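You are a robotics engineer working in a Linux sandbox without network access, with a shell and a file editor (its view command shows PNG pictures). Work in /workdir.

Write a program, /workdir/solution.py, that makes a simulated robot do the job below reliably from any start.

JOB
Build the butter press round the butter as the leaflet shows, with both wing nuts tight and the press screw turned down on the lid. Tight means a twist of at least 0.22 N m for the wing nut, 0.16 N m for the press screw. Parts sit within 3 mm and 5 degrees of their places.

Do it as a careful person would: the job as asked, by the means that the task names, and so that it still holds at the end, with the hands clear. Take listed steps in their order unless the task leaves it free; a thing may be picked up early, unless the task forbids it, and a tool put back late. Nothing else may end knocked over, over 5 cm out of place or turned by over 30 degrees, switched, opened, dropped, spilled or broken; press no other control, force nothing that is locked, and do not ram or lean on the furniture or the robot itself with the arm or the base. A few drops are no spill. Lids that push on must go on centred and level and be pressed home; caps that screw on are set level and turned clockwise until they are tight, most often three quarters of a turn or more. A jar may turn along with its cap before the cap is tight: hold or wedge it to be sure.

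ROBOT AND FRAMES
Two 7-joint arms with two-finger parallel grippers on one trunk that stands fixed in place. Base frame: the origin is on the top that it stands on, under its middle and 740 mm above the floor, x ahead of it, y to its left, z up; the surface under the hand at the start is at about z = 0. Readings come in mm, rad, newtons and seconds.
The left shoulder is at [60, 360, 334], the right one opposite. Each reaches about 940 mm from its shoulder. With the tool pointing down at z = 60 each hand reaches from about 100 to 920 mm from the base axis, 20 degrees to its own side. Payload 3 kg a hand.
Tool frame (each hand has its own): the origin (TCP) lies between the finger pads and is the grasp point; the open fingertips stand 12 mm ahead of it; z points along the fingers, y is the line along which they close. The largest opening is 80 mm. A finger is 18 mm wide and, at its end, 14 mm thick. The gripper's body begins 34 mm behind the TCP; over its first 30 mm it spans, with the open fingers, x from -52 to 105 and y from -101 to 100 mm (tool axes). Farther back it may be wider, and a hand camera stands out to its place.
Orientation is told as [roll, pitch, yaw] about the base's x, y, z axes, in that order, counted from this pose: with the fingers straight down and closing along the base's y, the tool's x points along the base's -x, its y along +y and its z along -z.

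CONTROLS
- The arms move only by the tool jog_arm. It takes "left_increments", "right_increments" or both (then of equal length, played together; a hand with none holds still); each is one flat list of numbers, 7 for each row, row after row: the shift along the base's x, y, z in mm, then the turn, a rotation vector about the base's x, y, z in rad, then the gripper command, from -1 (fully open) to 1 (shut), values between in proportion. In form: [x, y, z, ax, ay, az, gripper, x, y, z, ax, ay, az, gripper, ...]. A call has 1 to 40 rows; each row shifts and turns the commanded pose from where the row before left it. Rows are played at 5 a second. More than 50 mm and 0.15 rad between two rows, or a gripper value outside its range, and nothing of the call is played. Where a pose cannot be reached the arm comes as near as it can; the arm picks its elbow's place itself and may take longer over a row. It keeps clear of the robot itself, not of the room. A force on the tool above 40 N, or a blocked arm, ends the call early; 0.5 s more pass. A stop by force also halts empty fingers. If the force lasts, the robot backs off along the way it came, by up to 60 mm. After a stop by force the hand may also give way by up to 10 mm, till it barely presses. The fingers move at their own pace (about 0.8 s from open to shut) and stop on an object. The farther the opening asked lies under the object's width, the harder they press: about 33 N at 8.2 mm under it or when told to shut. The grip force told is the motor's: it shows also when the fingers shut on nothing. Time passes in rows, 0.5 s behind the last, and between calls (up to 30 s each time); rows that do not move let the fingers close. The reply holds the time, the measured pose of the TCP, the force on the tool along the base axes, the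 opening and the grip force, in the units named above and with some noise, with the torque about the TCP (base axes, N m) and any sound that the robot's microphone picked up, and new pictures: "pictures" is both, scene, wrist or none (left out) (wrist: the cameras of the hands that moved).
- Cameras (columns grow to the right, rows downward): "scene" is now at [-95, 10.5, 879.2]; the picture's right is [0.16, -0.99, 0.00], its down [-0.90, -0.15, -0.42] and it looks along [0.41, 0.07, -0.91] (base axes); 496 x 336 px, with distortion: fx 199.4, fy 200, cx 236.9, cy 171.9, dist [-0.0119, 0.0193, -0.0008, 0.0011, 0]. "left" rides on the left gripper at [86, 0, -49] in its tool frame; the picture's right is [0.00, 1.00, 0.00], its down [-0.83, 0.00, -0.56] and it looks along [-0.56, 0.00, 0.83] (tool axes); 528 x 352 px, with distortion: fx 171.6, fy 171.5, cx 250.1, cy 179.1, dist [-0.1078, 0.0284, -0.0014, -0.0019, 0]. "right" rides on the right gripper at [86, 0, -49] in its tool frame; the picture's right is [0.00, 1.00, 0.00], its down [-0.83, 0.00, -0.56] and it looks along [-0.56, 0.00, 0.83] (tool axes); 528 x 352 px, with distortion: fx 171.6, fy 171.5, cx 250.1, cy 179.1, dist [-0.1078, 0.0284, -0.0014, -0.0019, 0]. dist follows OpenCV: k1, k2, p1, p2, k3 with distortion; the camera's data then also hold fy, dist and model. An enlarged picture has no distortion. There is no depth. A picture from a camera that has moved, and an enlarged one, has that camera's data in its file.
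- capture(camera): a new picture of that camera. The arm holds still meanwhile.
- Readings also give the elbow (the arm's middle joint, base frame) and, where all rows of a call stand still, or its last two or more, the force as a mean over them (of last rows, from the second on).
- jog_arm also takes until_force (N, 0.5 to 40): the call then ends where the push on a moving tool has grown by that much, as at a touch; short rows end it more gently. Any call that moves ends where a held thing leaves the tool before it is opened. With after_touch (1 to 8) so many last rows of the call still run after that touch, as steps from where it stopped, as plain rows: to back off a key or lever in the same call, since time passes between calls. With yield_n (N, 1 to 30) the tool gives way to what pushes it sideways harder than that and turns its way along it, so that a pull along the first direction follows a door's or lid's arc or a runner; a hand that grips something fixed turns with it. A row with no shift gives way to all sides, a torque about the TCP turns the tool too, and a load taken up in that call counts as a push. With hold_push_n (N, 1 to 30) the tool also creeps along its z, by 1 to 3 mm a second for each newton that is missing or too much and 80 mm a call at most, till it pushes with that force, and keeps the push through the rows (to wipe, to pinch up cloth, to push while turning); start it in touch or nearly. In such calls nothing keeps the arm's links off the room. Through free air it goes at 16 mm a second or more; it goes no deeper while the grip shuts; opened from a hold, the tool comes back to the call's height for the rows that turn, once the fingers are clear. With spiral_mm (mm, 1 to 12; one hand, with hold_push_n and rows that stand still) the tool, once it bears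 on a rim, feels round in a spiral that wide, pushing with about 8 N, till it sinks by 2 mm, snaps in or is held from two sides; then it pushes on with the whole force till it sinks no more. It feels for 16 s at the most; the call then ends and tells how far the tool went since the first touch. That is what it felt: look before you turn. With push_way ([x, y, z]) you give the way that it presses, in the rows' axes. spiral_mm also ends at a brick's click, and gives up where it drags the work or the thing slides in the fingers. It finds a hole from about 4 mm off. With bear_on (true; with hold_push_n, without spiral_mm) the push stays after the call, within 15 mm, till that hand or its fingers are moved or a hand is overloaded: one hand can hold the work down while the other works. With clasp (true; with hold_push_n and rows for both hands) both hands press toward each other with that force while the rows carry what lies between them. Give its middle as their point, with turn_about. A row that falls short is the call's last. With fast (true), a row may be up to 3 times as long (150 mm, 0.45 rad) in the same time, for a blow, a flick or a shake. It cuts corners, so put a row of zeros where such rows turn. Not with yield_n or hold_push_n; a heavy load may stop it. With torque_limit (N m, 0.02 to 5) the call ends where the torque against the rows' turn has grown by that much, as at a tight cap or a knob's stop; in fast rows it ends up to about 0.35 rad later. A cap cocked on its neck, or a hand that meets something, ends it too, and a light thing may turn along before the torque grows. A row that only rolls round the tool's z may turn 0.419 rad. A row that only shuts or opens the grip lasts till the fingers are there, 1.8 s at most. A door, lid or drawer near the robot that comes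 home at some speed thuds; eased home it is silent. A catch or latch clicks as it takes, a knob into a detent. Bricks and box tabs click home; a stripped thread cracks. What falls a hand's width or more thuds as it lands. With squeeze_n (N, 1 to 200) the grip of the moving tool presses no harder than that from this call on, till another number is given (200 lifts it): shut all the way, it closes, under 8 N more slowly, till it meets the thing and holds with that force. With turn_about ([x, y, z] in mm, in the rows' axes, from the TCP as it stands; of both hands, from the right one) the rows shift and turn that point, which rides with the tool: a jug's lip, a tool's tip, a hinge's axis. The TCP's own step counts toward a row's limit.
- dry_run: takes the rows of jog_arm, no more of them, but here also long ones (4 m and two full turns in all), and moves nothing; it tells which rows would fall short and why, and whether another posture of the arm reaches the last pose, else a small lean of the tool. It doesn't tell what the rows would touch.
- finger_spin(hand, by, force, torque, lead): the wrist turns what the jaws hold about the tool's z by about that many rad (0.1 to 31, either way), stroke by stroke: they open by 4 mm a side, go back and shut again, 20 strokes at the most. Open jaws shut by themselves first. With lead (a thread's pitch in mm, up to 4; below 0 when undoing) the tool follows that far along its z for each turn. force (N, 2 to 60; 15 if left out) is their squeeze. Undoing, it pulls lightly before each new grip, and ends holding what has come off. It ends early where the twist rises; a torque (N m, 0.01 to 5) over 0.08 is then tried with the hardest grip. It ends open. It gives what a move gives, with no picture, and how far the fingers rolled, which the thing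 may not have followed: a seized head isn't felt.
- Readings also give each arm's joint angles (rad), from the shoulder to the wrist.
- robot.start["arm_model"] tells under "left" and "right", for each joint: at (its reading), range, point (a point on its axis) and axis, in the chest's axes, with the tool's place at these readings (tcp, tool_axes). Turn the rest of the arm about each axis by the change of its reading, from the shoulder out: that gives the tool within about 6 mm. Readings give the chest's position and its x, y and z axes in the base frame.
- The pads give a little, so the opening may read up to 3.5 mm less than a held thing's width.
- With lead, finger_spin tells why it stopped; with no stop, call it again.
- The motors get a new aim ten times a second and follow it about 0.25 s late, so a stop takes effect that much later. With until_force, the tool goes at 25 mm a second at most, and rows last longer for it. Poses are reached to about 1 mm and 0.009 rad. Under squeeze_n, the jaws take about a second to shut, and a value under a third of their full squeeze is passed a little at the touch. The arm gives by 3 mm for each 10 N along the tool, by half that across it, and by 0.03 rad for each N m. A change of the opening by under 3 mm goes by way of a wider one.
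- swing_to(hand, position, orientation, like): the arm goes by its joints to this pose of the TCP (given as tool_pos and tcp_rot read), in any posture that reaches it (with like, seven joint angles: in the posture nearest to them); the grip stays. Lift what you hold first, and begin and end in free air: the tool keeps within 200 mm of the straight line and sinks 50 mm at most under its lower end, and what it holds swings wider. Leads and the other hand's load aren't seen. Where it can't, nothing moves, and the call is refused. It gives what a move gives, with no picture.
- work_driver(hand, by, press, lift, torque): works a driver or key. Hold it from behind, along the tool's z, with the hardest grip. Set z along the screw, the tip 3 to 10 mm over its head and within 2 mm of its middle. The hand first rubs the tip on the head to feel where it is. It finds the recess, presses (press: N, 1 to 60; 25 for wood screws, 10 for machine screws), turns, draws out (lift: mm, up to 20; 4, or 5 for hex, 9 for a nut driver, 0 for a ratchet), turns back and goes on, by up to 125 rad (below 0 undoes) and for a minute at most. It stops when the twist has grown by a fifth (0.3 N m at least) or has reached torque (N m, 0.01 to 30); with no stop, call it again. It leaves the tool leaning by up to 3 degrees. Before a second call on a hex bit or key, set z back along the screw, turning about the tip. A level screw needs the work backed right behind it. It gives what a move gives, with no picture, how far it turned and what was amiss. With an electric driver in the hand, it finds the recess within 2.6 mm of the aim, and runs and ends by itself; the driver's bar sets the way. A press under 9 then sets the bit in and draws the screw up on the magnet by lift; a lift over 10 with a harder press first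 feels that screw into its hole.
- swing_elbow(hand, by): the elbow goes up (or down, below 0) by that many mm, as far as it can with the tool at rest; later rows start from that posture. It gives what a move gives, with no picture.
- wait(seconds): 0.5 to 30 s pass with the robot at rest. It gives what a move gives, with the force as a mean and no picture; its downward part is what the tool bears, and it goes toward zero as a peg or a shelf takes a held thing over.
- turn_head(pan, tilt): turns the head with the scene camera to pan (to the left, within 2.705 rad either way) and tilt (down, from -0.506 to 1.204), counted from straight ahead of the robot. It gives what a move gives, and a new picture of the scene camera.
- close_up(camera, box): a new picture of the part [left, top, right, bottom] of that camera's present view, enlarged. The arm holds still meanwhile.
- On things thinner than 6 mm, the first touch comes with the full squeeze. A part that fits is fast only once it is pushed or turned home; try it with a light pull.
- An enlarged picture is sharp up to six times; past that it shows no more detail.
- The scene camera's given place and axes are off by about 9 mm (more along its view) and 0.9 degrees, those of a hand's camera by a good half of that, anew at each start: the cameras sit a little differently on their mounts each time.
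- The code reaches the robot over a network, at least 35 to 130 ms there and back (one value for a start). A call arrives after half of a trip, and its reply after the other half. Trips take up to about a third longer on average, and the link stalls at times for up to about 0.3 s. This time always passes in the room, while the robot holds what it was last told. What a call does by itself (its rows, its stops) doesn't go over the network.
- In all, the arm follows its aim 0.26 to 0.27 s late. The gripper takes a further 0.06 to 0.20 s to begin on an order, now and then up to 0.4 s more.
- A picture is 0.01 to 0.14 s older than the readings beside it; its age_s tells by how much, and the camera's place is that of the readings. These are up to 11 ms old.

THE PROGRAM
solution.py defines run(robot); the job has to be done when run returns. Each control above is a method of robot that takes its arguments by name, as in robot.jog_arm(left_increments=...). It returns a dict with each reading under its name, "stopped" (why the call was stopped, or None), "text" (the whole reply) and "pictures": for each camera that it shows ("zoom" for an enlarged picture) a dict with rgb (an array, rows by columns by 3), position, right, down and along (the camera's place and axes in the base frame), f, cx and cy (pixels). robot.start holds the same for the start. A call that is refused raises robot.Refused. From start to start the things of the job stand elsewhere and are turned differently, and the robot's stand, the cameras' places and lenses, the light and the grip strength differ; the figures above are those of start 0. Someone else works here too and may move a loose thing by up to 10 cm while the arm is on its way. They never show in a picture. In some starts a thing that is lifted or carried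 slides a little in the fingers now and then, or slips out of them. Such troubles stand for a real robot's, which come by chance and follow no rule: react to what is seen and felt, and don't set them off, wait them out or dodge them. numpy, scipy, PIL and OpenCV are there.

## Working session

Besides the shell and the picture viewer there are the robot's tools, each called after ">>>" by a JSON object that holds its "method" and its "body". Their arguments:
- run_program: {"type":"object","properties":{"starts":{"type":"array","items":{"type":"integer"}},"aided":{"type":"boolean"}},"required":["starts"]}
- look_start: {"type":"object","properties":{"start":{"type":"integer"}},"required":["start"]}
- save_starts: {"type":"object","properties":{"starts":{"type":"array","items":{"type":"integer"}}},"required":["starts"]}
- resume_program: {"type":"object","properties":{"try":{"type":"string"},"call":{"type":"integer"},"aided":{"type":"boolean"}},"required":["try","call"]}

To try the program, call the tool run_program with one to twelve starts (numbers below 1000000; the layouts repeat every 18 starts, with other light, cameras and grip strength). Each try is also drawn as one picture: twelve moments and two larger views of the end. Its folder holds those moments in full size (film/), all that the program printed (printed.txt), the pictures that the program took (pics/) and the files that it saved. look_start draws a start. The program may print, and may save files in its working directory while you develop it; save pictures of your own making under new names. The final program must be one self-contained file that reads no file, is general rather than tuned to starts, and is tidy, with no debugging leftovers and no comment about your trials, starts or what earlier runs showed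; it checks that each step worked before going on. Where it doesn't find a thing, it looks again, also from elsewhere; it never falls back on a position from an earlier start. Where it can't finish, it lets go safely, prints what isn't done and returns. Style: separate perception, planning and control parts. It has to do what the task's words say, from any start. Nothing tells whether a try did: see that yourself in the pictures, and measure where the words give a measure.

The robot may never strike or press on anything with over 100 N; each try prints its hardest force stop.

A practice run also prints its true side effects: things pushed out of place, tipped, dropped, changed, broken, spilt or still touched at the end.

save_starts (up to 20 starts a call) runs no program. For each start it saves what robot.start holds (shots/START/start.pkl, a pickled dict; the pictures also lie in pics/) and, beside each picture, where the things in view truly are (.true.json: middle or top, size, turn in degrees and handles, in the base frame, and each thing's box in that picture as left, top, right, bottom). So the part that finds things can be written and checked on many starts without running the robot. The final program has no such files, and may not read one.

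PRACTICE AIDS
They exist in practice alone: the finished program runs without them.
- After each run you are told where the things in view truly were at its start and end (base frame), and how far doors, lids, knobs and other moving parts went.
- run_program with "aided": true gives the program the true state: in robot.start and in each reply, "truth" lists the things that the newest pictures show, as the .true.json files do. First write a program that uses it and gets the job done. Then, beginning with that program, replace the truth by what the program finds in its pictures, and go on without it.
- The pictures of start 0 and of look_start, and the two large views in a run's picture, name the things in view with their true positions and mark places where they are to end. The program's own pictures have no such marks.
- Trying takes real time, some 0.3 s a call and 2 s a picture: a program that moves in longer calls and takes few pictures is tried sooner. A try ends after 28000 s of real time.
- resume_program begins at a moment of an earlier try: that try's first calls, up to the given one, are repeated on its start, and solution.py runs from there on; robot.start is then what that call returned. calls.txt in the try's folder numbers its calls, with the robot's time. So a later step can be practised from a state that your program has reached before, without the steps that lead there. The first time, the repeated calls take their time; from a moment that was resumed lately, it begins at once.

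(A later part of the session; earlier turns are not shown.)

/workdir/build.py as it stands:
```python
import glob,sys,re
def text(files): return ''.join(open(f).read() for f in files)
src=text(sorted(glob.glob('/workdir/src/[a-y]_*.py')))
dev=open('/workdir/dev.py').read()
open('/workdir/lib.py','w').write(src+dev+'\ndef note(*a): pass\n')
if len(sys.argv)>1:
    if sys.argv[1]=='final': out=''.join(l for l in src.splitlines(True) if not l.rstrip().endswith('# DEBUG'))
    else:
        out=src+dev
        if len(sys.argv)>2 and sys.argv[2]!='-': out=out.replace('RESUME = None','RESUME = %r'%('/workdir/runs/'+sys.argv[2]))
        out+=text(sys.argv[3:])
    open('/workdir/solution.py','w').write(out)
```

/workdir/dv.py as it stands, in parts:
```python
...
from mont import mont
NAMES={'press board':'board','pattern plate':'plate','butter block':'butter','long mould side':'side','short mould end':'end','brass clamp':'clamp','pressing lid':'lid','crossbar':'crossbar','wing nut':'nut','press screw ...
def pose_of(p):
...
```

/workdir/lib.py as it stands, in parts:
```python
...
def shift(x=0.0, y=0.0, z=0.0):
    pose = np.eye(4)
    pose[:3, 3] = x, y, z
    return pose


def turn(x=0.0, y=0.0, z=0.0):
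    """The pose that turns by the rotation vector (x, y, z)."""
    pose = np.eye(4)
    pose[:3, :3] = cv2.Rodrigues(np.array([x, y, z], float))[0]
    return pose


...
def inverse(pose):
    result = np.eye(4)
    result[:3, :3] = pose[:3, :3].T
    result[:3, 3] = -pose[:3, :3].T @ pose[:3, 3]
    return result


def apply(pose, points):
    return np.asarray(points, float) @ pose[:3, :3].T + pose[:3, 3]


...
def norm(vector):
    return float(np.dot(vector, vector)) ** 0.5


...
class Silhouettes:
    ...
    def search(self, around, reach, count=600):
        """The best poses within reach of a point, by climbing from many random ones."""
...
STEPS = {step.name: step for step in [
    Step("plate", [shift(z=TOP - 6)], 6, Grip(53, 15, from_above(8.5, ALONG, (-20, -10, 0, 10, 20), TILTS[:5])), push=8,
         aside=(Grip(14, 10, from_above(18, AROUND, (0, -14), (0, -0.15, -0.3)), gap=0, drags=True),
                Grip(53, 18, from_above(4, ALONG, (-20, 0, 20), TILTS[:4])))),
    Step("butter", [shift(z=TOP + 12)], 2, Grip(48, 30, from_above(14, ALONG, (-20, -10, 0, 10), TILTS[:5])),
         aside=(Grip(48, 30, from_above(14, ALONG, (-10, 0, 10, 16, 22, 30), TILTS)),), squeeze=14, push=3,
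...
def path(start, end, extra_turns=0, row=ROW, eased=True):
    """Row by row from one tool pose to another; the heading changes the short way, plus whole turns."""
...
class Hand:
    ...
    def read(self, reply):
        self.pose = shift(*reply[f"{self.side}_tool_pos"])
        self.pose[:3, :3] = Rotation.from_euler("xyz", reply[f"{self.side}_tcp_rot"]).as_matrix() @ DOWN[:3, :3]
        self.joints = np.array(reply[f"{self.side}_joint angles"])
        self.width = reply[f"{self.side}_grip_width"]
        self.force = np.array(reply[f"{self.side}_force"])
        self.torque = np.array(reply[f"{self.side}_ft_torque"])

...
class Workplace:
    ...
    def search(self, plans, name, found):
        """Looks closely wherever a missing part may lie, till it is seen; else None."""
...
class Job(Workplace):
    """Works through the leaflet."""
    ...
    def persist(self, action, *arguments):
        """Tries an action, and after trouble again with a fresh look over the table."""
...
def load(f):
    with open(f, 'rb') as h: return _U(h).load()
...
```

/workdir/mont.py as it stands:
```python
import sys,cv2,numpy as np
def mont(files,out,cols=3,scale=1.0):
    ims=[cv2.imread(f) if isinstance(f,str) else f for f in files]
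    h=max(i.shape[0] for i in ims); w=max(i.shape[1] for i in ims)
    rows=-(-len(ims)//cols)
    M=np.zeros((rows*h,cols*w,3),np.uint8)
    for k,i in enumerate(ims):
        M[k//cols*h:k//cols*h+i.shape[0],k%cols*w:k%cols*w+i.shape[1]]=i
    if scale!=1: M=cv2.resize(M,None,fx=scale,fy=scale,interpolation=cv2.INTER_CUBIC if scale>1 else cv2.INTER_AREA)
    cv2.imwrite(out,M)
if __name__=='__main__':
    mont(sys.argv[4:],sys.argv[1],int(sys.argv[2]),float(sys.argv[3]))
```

View /workdir/runs/046_start306/film.png

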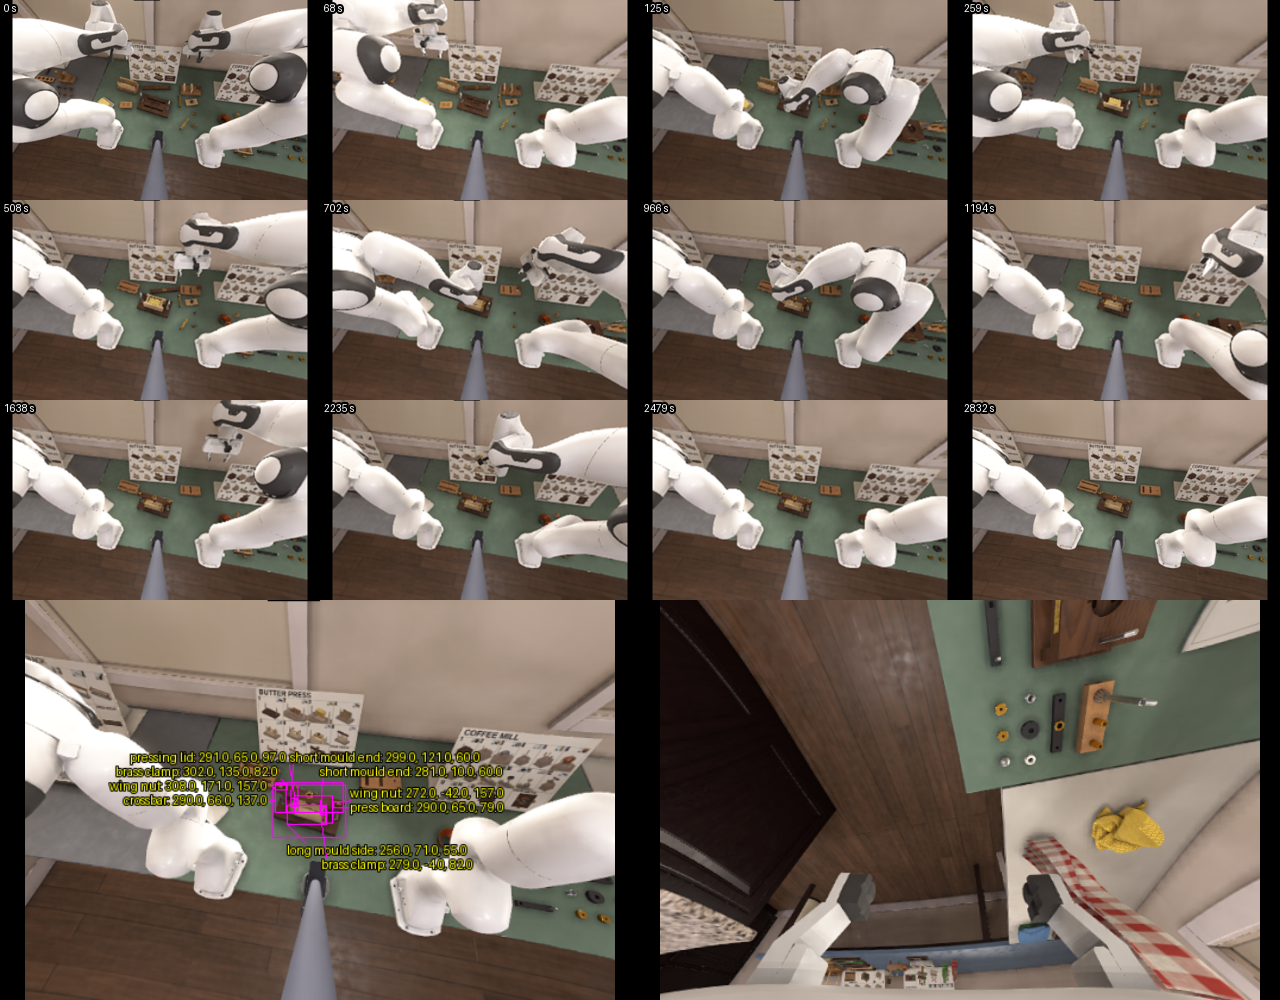

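```bash
cd /workdir && for s in 318 323 326 328; do echo == $s; grep -n -B4 -A1 TROUBLE runs/046_start$s/log.txt | grep -v "dry\|detect\|refine" | cut -c1-230; done; sed -n 38,50p runs/045_start306/calls.txt | cut -c1-120; sed -n 46,90p dev.py
```

```text
== 318
149- 261  514.1   lifted [0.50 -0.10 -1.30]
150- 268  533.8   side view 0.77 [0.60 0.27 -0.11](1 -0 -1) v268 <board [270.7 66.5 0.00] 75.7 err [-0.34 -0.50 0.00] -0.3 t0>
151- 268  533.8   held 0.77 0.81 [0.44 -0.37 -0.81](1 20 -3) <clamp [289.5 134.0 100.5] -104.7 err [-0.46 0.08 -0.47] 0.3 t0> <clamp [289.1 134.1 101.5] -104.7 err [-0.48 0.09 0.53] 0.3 t0>
152- 268  533.8 sight 0.81 [-0.20 -0.09] [0.44 -0.37 -0.81](1 20 -3) v264 v268 <clamp [289.1 134.1 101.5] -104.7 err [-0.48 0.09 0.53] 0.3 t0>
153: 268  533.8 TROUBLE the clamp has shifted in the fingers [[308.6 129.5 145.1] [379.8 -138.3 323.4]]
154- 270  541.5 park 0.60 [388.0 204.0]
--
171- 312  613.9   lifted [-0.20 -0.10 -1.10]
172- 317  624.3   side view 0.77 [0.01 0.25 -0.35](1 0 -1) v317 <board [271.1 66.3 0.00] 75.8 err [0.09 -0.71 0.00] -0.2 t0>
173- 317  624.3   held 0.78 0.82 [1.37 -0.15 -0.68](0 18 -0) <clamp [288.8 135.4 100.3] 75.5 err [-0.16 -0.58 0.33] -0.5 t1> <clamp [288.6 135.4 101.1] 75.5 err [0.01 -0.66 1.08] -0.5 t1>
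174- 317  624.3 sight 0.82 [-0.35 -0.08] [1.37 -0.15 -0.68](0 18 -0) v314 v317 <clamp [288.6 135.4 101.1] 75.5 err [0.01 -0.66 1.08] -0.5 t1>
175: 317  624.3 TROUBLE the clamp has shifted in the fingers [[304.2 131.5 144.5] [381.1 -137.6 323.6]]
176- 319  631.2 park 0.59 [388.0 204.0]
--
201- 381  739.9 close look 0.79 [-0.01 1.47] <lid [319.4 -256.7 0.00] 94.1 err [0.42 0.29 0.00] 0.1 t0> v381
202- 384  744.7 gripped 23.0 [0.42 -0.71 0.10]
203- 385  746.5   lifted [0.80 -0.50 -0.30]
204- 386  749.4 stop stopped in row 12 (left hand): the held thing left the tool; the commanded pose is now the measured one [317.3 -243.1 210.9] [0.90 -0.30 -0.10] [0.05 0.00 -0.01]
205: 386  749.4 TROUBLE the part slipped out of the fingers [[317.3 -243.1 210.9]]
206- 406  788.3   still 0.56 <dish [240.0 472.7 0.00] 107.1 err [1.03 -1.27 -0.50] 0.1 t0>
== 323
138- 238  459.3 sight 0.82 [-0.32 0.20] [-0.14 -0.65 0.01](1 2 -4) v235 v238 <clamp [333.9 17.0 98.9] 90.0 err [0.07 0.03 -0.13] 0.0 t1>
139- 241  466.0 insert [0.07 2.74 0.79](1 -4 3) [0.50 1.20 0.50] [0.03 -0.07 0.01]
140- 247  470.9   side view 0.80 [0.16 0.65 -0.10](-2 -1 0) v247 <board [333.3 88.8 0.00] 90.0 err [-0.68 -0.21 0.00] -0.0 t0>
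141- 247  470.9 verify 0.82 [-0.28 4.0 0.59] v246 v247 <clamp [332.9 22.5 63.6] 91.3 err [-0.96 -1.67 -0.41] -0.7 t3>
142: 247  470.9 TROUBLE the clamp is not seen in its place [[426.5 290.5 323.9] [363.4 21.7 159.9]]
== 326
46-  36   68.8 CHECKPOINT
48-  42   87.3 plan plate right fit 7.5 [10.0 0.00 21.8] 0.15 0.61 [278.8 51.8] 
49-  43   90.1 stop stopped in row 9 (left hand): the arm was blocked (arm near the other arm); the commanded pose is now the measured one [299.8 291.0 184.1] [-0.30 -0.70 -1.30] [0.00 0.02 0.01]
50:  43   90.1 TROUBLE the hand met something on its way [[299.8 291.0 184.1]]
51-  59  113.4   still 0.54 <screw [519.3 -304.7 8.0] -65.5 err [0.29 0.32 -1.25] -0.5 t0>
== 328
146- 256  475.4   lifted [-0.10 -0.80 -1.20]
147- 262  491.7   side view 0.75 [0.36 0.71 0.33](1 2 2) v262 <board [316.8 53.5 0.00] 75.7 err [-0.23 0.51 0.00] -0.3 t0>
148- 262  491.7   held 0.67 0.79 [-1.23 0.08 -0.60](0 -46 -1) <clamp [300.2 -13.2 99.0] 75.7 err [-0.69 -0.22 0.02] -0.3 t3> <clamp [299.6 -13.0 99.4] 75.7 err [-0.62 -0.21 0.37] -0.3 t3>
149- 262  491.7 sight 0.79 [-1.01 -0.22] [-1.23 0.08 -0.60](0 -46 -1) v258 v262 <clamp [299.6 -13.0 99.4] 75.7 err [-0.62 -0.21 0.37] -0.3 t3>
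150: 262  491.7 TROUBLE the clamp has shifted in the fingers [[286.1 -9.5 144.6] [394.3 -286.8 323.4]]
151- 264  498.7 park 2.08 [268.0 -132.0]
38 79.2 s swing_to
39 81.4 s swing_to
40 84.5 s swing_to
41 88.2 s swing_to
42 88.3 s dry_run
43 91.5 s jog_arm
44 91.5 s close_up
45 93.1 s jog_arm
46 95.5 s jog_arm
47 96.5 s jog_arm
48 97.5 s jog_arm
49 101.2 s jog_arm
50 105.8 s swing_to
            return r
        return call
def checkpoint(job):
    robots = [h.robot for h in job.hands]
    for h in job.hands: h.robot = None; h.arm.descents = {}; h.reply = None
    _dump((job, _state['calls']), f"state{_state['calls']}.pkl")
    for h, r in zip(job.hands, robots): h.robot = r
    note('CHECKPOINT')
_CLASSES = {c.__name__: c for c in (Job, Hand, Arm, Thing, Shape, Kind, Route, Plan, Grip, Step)}
class _P(pickle.Pickler):
    def persistent_id(s, o): return o.__name__ if isinstance(o, type) and _CLASSES.get(o.__name__) is o else None
    def reducer_override(s, o):
        if _CLASSES.get(type(o).__name__) is type(o): return object.__new__, (type(o),), o.__dict__
        return NotImplemented
class _U(pickle.Unpickler):
    def persistent_load(s, n): return _CLASSES[n]
def _dump(o, f):
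    with open(f, 'wb') as h: _P(h).dump(o)
def load(f):
    with open(f, 'rb') as h: return _U(h).load()
def run(robot):
    global _out
    _out = open('log.txt', 'w'); robot = Proxy(robot); t0 = time.time()
    if RESUME:
        job, _state['calls'] = load(RESUME)
        for h in job.hands: h.robot = robot
        for n, seats in job.open_seats.items(): seats[:] = [min(STEPS[n].seats, key=lambda x: norm((x - o)[:3, 3])) for o in seats]
        for t in job.things:
            if t.kind: t.kind = KINDS[t.name]; t.shape = t.kind.shape
    else: job = Job(robot)
    _state['job'] = job
    try: job.work()
    except Exception as e:
        note('FAILED', traceback.format_exc()); print('FAILED', repr(e))
    job.leave()
    note('END', time.time() - t0, time.process_time())
    for s in _shots.values(): s['pic'] = dict(s['pic'], rgb=cv2.imencode('.jpg', s['pic']['rgb'][..., ::-1], [1, 96, cv2.IMWRITE_JPEG_SAMPLING_FACTOR, cv2.IMWRITE_JPEG_SAMPLING_FACTOR_444])[1])
    _dump((_shots, _views), 'views.pkl')
```

```bash
cd /workdir && python build.py >/dev/null; cat > m.py <<'E'
from dv import *
import glob,os
Z=dict(plate=31,butter=60,side=55,end=60,clamp=82,lid=97,crossbar=137,nut=157,screw=150)
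worst={}
for d in sorted(glob.glob('runs/04[26]_*')+glob.glob('runs/039_*')):
    if not os.path.exists(d+'/views.pkl') or 'FAILED' in open(d+'/printed.txt').read(): continue
    shots,_=load(d+'/views.pkl'); T=shots[max(shots)]['truth']
    B=[t for t in T if t['name']=='press board']
    if not B: continue
    P=shift(*B[0]['centre'][:2])@turn(z=np.radians(B[0]['yaw'])); out=[]
    for t in T:
        n=NAMES.get(t['name'])
        if n in Z:
            q=apply(inverse(P),t['centre']); e=min((np.r_[q[:2]-s[:2,3],q[2]-Z[n]] for s in STEPS[n].seats),key=norm)
            a=abs((t['yaw']-B[0]['yaw']+90)%180-90) if n not in('nut','screw') else 0
            worst.setdefault(n,[]).append((norm(e),a,d[5:]))
for n,v in worst.items():
    v.sort(reverse=True); print(n,len(v),'median %.1f'%np.median([x[0] for x in v]),'worst',[(round(x[0],1),x[2][-3:]) for x in v[:3]],'max yaw %.1f'%max(x[1] for x in v))
E
./py m.py
```

```text
plate 31 median 0.0 worst [(1.4, '322'), (1.4, '323'), (1.0, '160')] max yaw 1.0
butter 31 median 1.0 worst [(3.2, '327'), (3.0, '144'), (2.2, '328')] max yaw 1.0
side 62 median 0.7 worst [(1.3, '322'), (1.3, '160'), (1.3, '141')] max yaw 1.0
end 62 median 0.7 worst [(1.9, '325'), (1.5, '146'), (1.5, '141')] max yaw 1.0
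clamp 62 median 0.8 worst [(2.0, '174'), (1.9, '176'), (1.8, '157')] max yaw 1.0
lid 31 median 1.0 worst [(2.0, '150'), (1.4, '321'), (1.4, '165')] max yaw 1.0
crossbar 31 median 1.0 worst [(1.4, '161'), (1.4, '327'), (1.4, '160')] max yaw 1.0
nut 62 median 0.8 worst [(1.5, '170'), (1.2, '319'), (1.2, '173')] max yaw 0.0
screw 31 median 1.0 worst [(1.4, '161'), (1.4, '327'), (1.4, '160')] max yaw 0.0
```

```bash
cd /workdir && cat > x15.py <<'E'
def _work(self):
    self.persist(self.calibrate); self.persist(self.survey)
    self.persist(self.fit_part, STEPS['plate'])
Job.work = _work
E
python build.py dev - x15.py; sed -n 50,56p runs/045_start306/calls.txt
```

```text
50 105.8 s swing_to
51 107.2 s jog_arm
52 107.2 s close_up
53 108.8 s swing_to
54 109.6 s jog_arm
55 109.7 s close_up
56 112.9 s swing_to
```

```bash
cd /workdir && cat > m.py <<'E'
from dv import *
import glob,os,re
for d in sorted(glob.glob('runs/04[26]_*')+glob.glob('runs/03[79]_*')):
    if not os.path.exists(d+'/views.pkl'): continue
    shots,_=load(d+'/views.pkl'); log=open(d+'/log.txt').read().splitlines()
    v=[l for l in log if ' verify ' in l and '<butter' in l]
    if not v: continue
    n0=int(v[-1].split()[0]); seq=[]
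    for n in sorted(shots):
        T=shots[n]['truth']
        if n<n0 or not T: continue
        B=[t for t in T if t['name']=='press board']; U=[t for t in T if t['name']=='butter block']
        if B and U:
            P=shift(*B[0]['centre'][:2])@turn(z=np.radians(B[0]['yaw'])); seq.append(apply(inverse(P),U[0]['centre'])-[0,0,60])
    seq=np.array(seq); f=lambda a:'%5.1f %5.1f'%tuple(a[:2])
    print(d[5:].replace('start',''),'first',f(seq[:4].mean(0)),'last',f(seq[-12:].mean(0)),'|%.1f|'%norm(seq[-12:].mean(0)[:2]),'seen',re.search(r'verify \S+ (\[.*?\])',v[-1]).group(1),'<<<'*(norm(seq[-12:].mean(0)[:2])>1.9))
E
./py m.py
```

```text
037_126 first  -1.0  -0.2 last  -0.8   2.9 |3.0| seen [-0.22 0.06 1.15] <<<
037_127 first   1.2   1.1 last   1.2   1.6 |2.0| seen [0.61 0.00 2.86] <<<
037_128 first   0.0   0.0 last  -0.5  -0.3 |0.6| seen [-0.44 1.13 0.92] 
037_130 first   0.0   0.0 last   0.2   0.1 |0.2| seen [-0.22 -0.93 1.09] 
037_131 first   2.4   1.4 last   2.2   0.5 |2.2| seen [0.50 -1.23 1.29] <<<
037_132 first   0.7   1.2 last   0.7   1.2 |1.4| seen [0.74 -1.18 0.75] 
037_133 first   1.0   0.0 last   1.0   0.0 |1.0| seen [-0.51 -0.91 0.45] 
037_134 first  -0.1   1.0 last  -0.0   0.6 |0.6| seen [0.22 0.53 0.81] 
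037_135 first   1.0  -0.1 last   0.4  -0.8 |0.9| seen [-0.11 -0.42 1.28] 
037_136 first   2.1  -0.7 last   2.1  -0.7 |2.2| seen [-0.21 -0.78 1.75] <<<
037_137 first  -1.0   1.0 last  -0.6   1.0 |1.2| seen [0.62 0.15 1.00] 
037_140 first   0.9  -0.3 last   0.7   0.7 |0.9| seen [0.26 -0.02 1.62] 
039_141 first   0.0   1.0 last   0.0   0.9 |0.9| seen [0.33 -0.99 0.77] 
039_143 first   1.0   1.0 last  -0.0   1.1 |1.1| seen [1.06 -0.02 1.28] 
039_144 first  -0.2   1.0 last  -0.2   1.0 |1.0| seen [0.55 -0.24 0.93] 
039_146 first  -1.0   1.0 last  -0.7  -0.2 |0.7| seen [0.19 1.49 0.20] 
039_148 first  -2.2   0.5 last  -1.4   0.6 |1.6| seen [0.79 1.32 1.19] 
039_150 first   0.2  -1.0 last   0.2  -1.0 |1.0| seen [-0.78 -0.65 1.51] 
039_151 first   2.0   1.0 last   1.1   1.0 |1.5| seen [0.66 -0.97 2.57] 
039_153 first   0.1   1.0 last  -0.3   0.7 |0.7| seen [0.78 1.30 1.02] 
039_157 first  -0.0   1.0 last  -0.0   1.0 |1.0| seen [0.64 0.39 1.10] 
039_160 first   0.0   0.0 last   0.5   0.1 |0.5| seen [-0.11 0.10 1.05] 
039_161 first   0.0   0.0 last  -0.0  -1.1 |1.1| seen [0.23 0.49 2.76] 
042_144 first  -1.2   0.8 last  -0.5   3.0 |3.0| seen [0.20 -0.80 2.33] <<<
042_159 first  -1.0   0.0 last  -1.0   0.0 |1.0| seen [-0.01 0.11 0.40] 
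042_163 first   2.0  -0.3 last   2.0   0.6 |2.1| seen [0.28 -0.77 1.09] <<<
042_164 first  -1.0   1.0 last   0.0   0.7 |0.7| seen [0.22 0.93 1.80] 
042_165 first  -0.0   0.0 last   0.0  -0.3 |0.3| seen [-0.68 0.61 1.42] 
042_167 first  -0.7   1.2 last  -0.2   0.3 |0.4| seen [0.21 0.87 1.51] 
042_170 first  -0.9  -1.1 last  -0.1  -1.8 |1.8| seen [-1.63 0.98 1.31] 
042_172 first   2.0   0.3 last   1.6   0.5 |1.7| seen [0.37 -0.61 1.15] 
042_173 first  -1.0   1.0 last  -1.3   0.6 |1.5| seen [0.18 0.52 1.30] 
042_174 first   0.0   0.0 last  -0.8   0.8 |1.2| seen [0.43 -1.03 0.47] 
042_176 first   2.2   0.3 last   1.9   0.4 |1.9| seen [1.25 -1.17 1.16] <<<
042_178 first   0.0   0.0 last   0.0   0.0 |0.0| seen [-0.23 0.25 0.77] 
046_306 first  -1.2   0.8 last  -1.0  -0.2 |1.0| seen [0.95 0.19 1.41] 
046_318 first   1.2  -0.7 last   0.6  -0.8 |1.0| seen [-0.59 -1.12 1.70] 
046_319 first  -1.0  -1.0 last  -1.0  -0.6 |1.2| seen [-0.29 1.50 1.82] 
046_320 first  -1.3  -0.6 last  -1.0   0.2 |1.0| seen [-0.58 1.53 2.73] 
046_321 first  -1.0   0.0 last  -0.7   0.0 |0.7| seen [-0.03 0.23 1.66] 
046_322 first   0.9  -0.4 last   1.5  -1.4 |2.1| seen [0.13 -0.38 1.55] <<<
046_323 first   1.0   1.0 last   1.0  -0.4 |1.1| seen [0.72 -0.30 0.84] 
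046_324 first  -1.0  -0.2 last  -1.0  -0.2 |1.0| seen [-0.37 0.43 0.98] 
046_325 first   0.1   1.0 last   0.2   1.3 |1.3| seen [0.54 0.18 0.86] 
046_326 first   0.0   0.0 last   0.0   0.0 |0.0| seen [0.01 0.84 1.90] 
046_327 first  -0.0   0.0 last   0.7  -2.1 |2.2| seen [-0.26 1.00 1.51] <<<
046_328 first  -1.2   0.7 last  -1.5   0.6 |1.7| seen [0.78 0.67 0.84] 
```

```bash
cd /workdir && ls && wc -l src/* && cat m.py && ls runs 2>/dev/null | tail -5; diff -r src tmp/src_1750 | head -30
```

```text
allplan
ba1.py
ba2.py
ba3.py
ba4.py
build.py
dev.py
dev_reach.py
drops.py
dv.py
e1.py
e2.py
e3.py
e4.py
ed.py
kin.py
lg
lib.py
m.py
mc.py
mont.py
ov
pics
py
reg.py
runs
scenes.py
shots
solution.py
src
start0
t1.py
t10.py
t11.py
t12.py
t13.py
t14.py
t15.py
t16.py
t17.py
t18.py
t2.py
t20.py
t21.py
t22.py
t23.py
t24.py
t3.py
t4.py
t5.py
t6.py
t7.py
t8.py
t9.py
tl.py
tl2
tl2.py
tl3.py
tmp
tp
tp.py
vis0.py
vv.py
x1.py
x10.py
x11.py
x12.py
x13.py
x14.py
x15.py
x2.py
x3.py
x4.py
x5.py
x6.py
x7.py
x8.py
x9.py
xlib.py
   249 src/a_geometry.py
   190 src/b_kit.py
   532 src/c_perception.py
   723 src/d_planning.py
   205 src/e_control.py
   582 src/f_job.py
  2481 total
from dv import *
import glob,os,re
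for d in sorted(glob.glob('runs/04[26]_*')+glob.glob('runs/03[79]_*')):
    if not os.path.exists(d+'/views.pkl'): continue
    shots,_=load(d+'/views.pkl'); log=open(d+'/log.txt').read().splitlines()
    v=[l for l in log if ' verify ' in l and '<butter' in l]
    if not v: continue
    n0=int(v[-1].split()[0]); seq=[]
    for n in sorted(shots):
        T=shots[n]['truth']
        if n<n0 or not T: continue
        B=[t for t in T if t['name']=='press board']; U=[t for t in T if t['name']=='butter block']
        if B and U:
            P=shift(*B[0]['centre'][:2])@turn(z=np.radians(B[0]['yaw'])); seq.append(apply(inverse(P),U[0]['centre'])-[0,0,60])
    seq=np.array(seq); f=lambda a:'%5.1f %5.1f'%tuple(a[:2])
    print(d[5:].replace('start',''),'first',f(seq[:4].mean(0)),'last',f(seq[-12:].mean(0)),'|%.1f|'%norm(seq[-12:].mean(0)[:2]),'seen',re.search(r'verify \S+ (\[.*?\])',v[-1]).group(1),'<<<'*(norm(seq[-12:].mean(0)[:2])>1.9))
046_start324
046_start325
046_start326
046_start327
046_start328
diff -r src/d_planning.py tmp/src_1750/d_planning.py
676c676
<         for top, (cost, tool) in itertools.product(tops, from_above(0, AROUND[::2], (0,), (0, -0.25, 0.3, 0.6, 0.85, 1.0))):
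---
>         for top, (cost, tool) in itertools.product(tops, from_above(0, AROUND[::2], (0,), (0, -0.25, 0.3, 0.6))):
```

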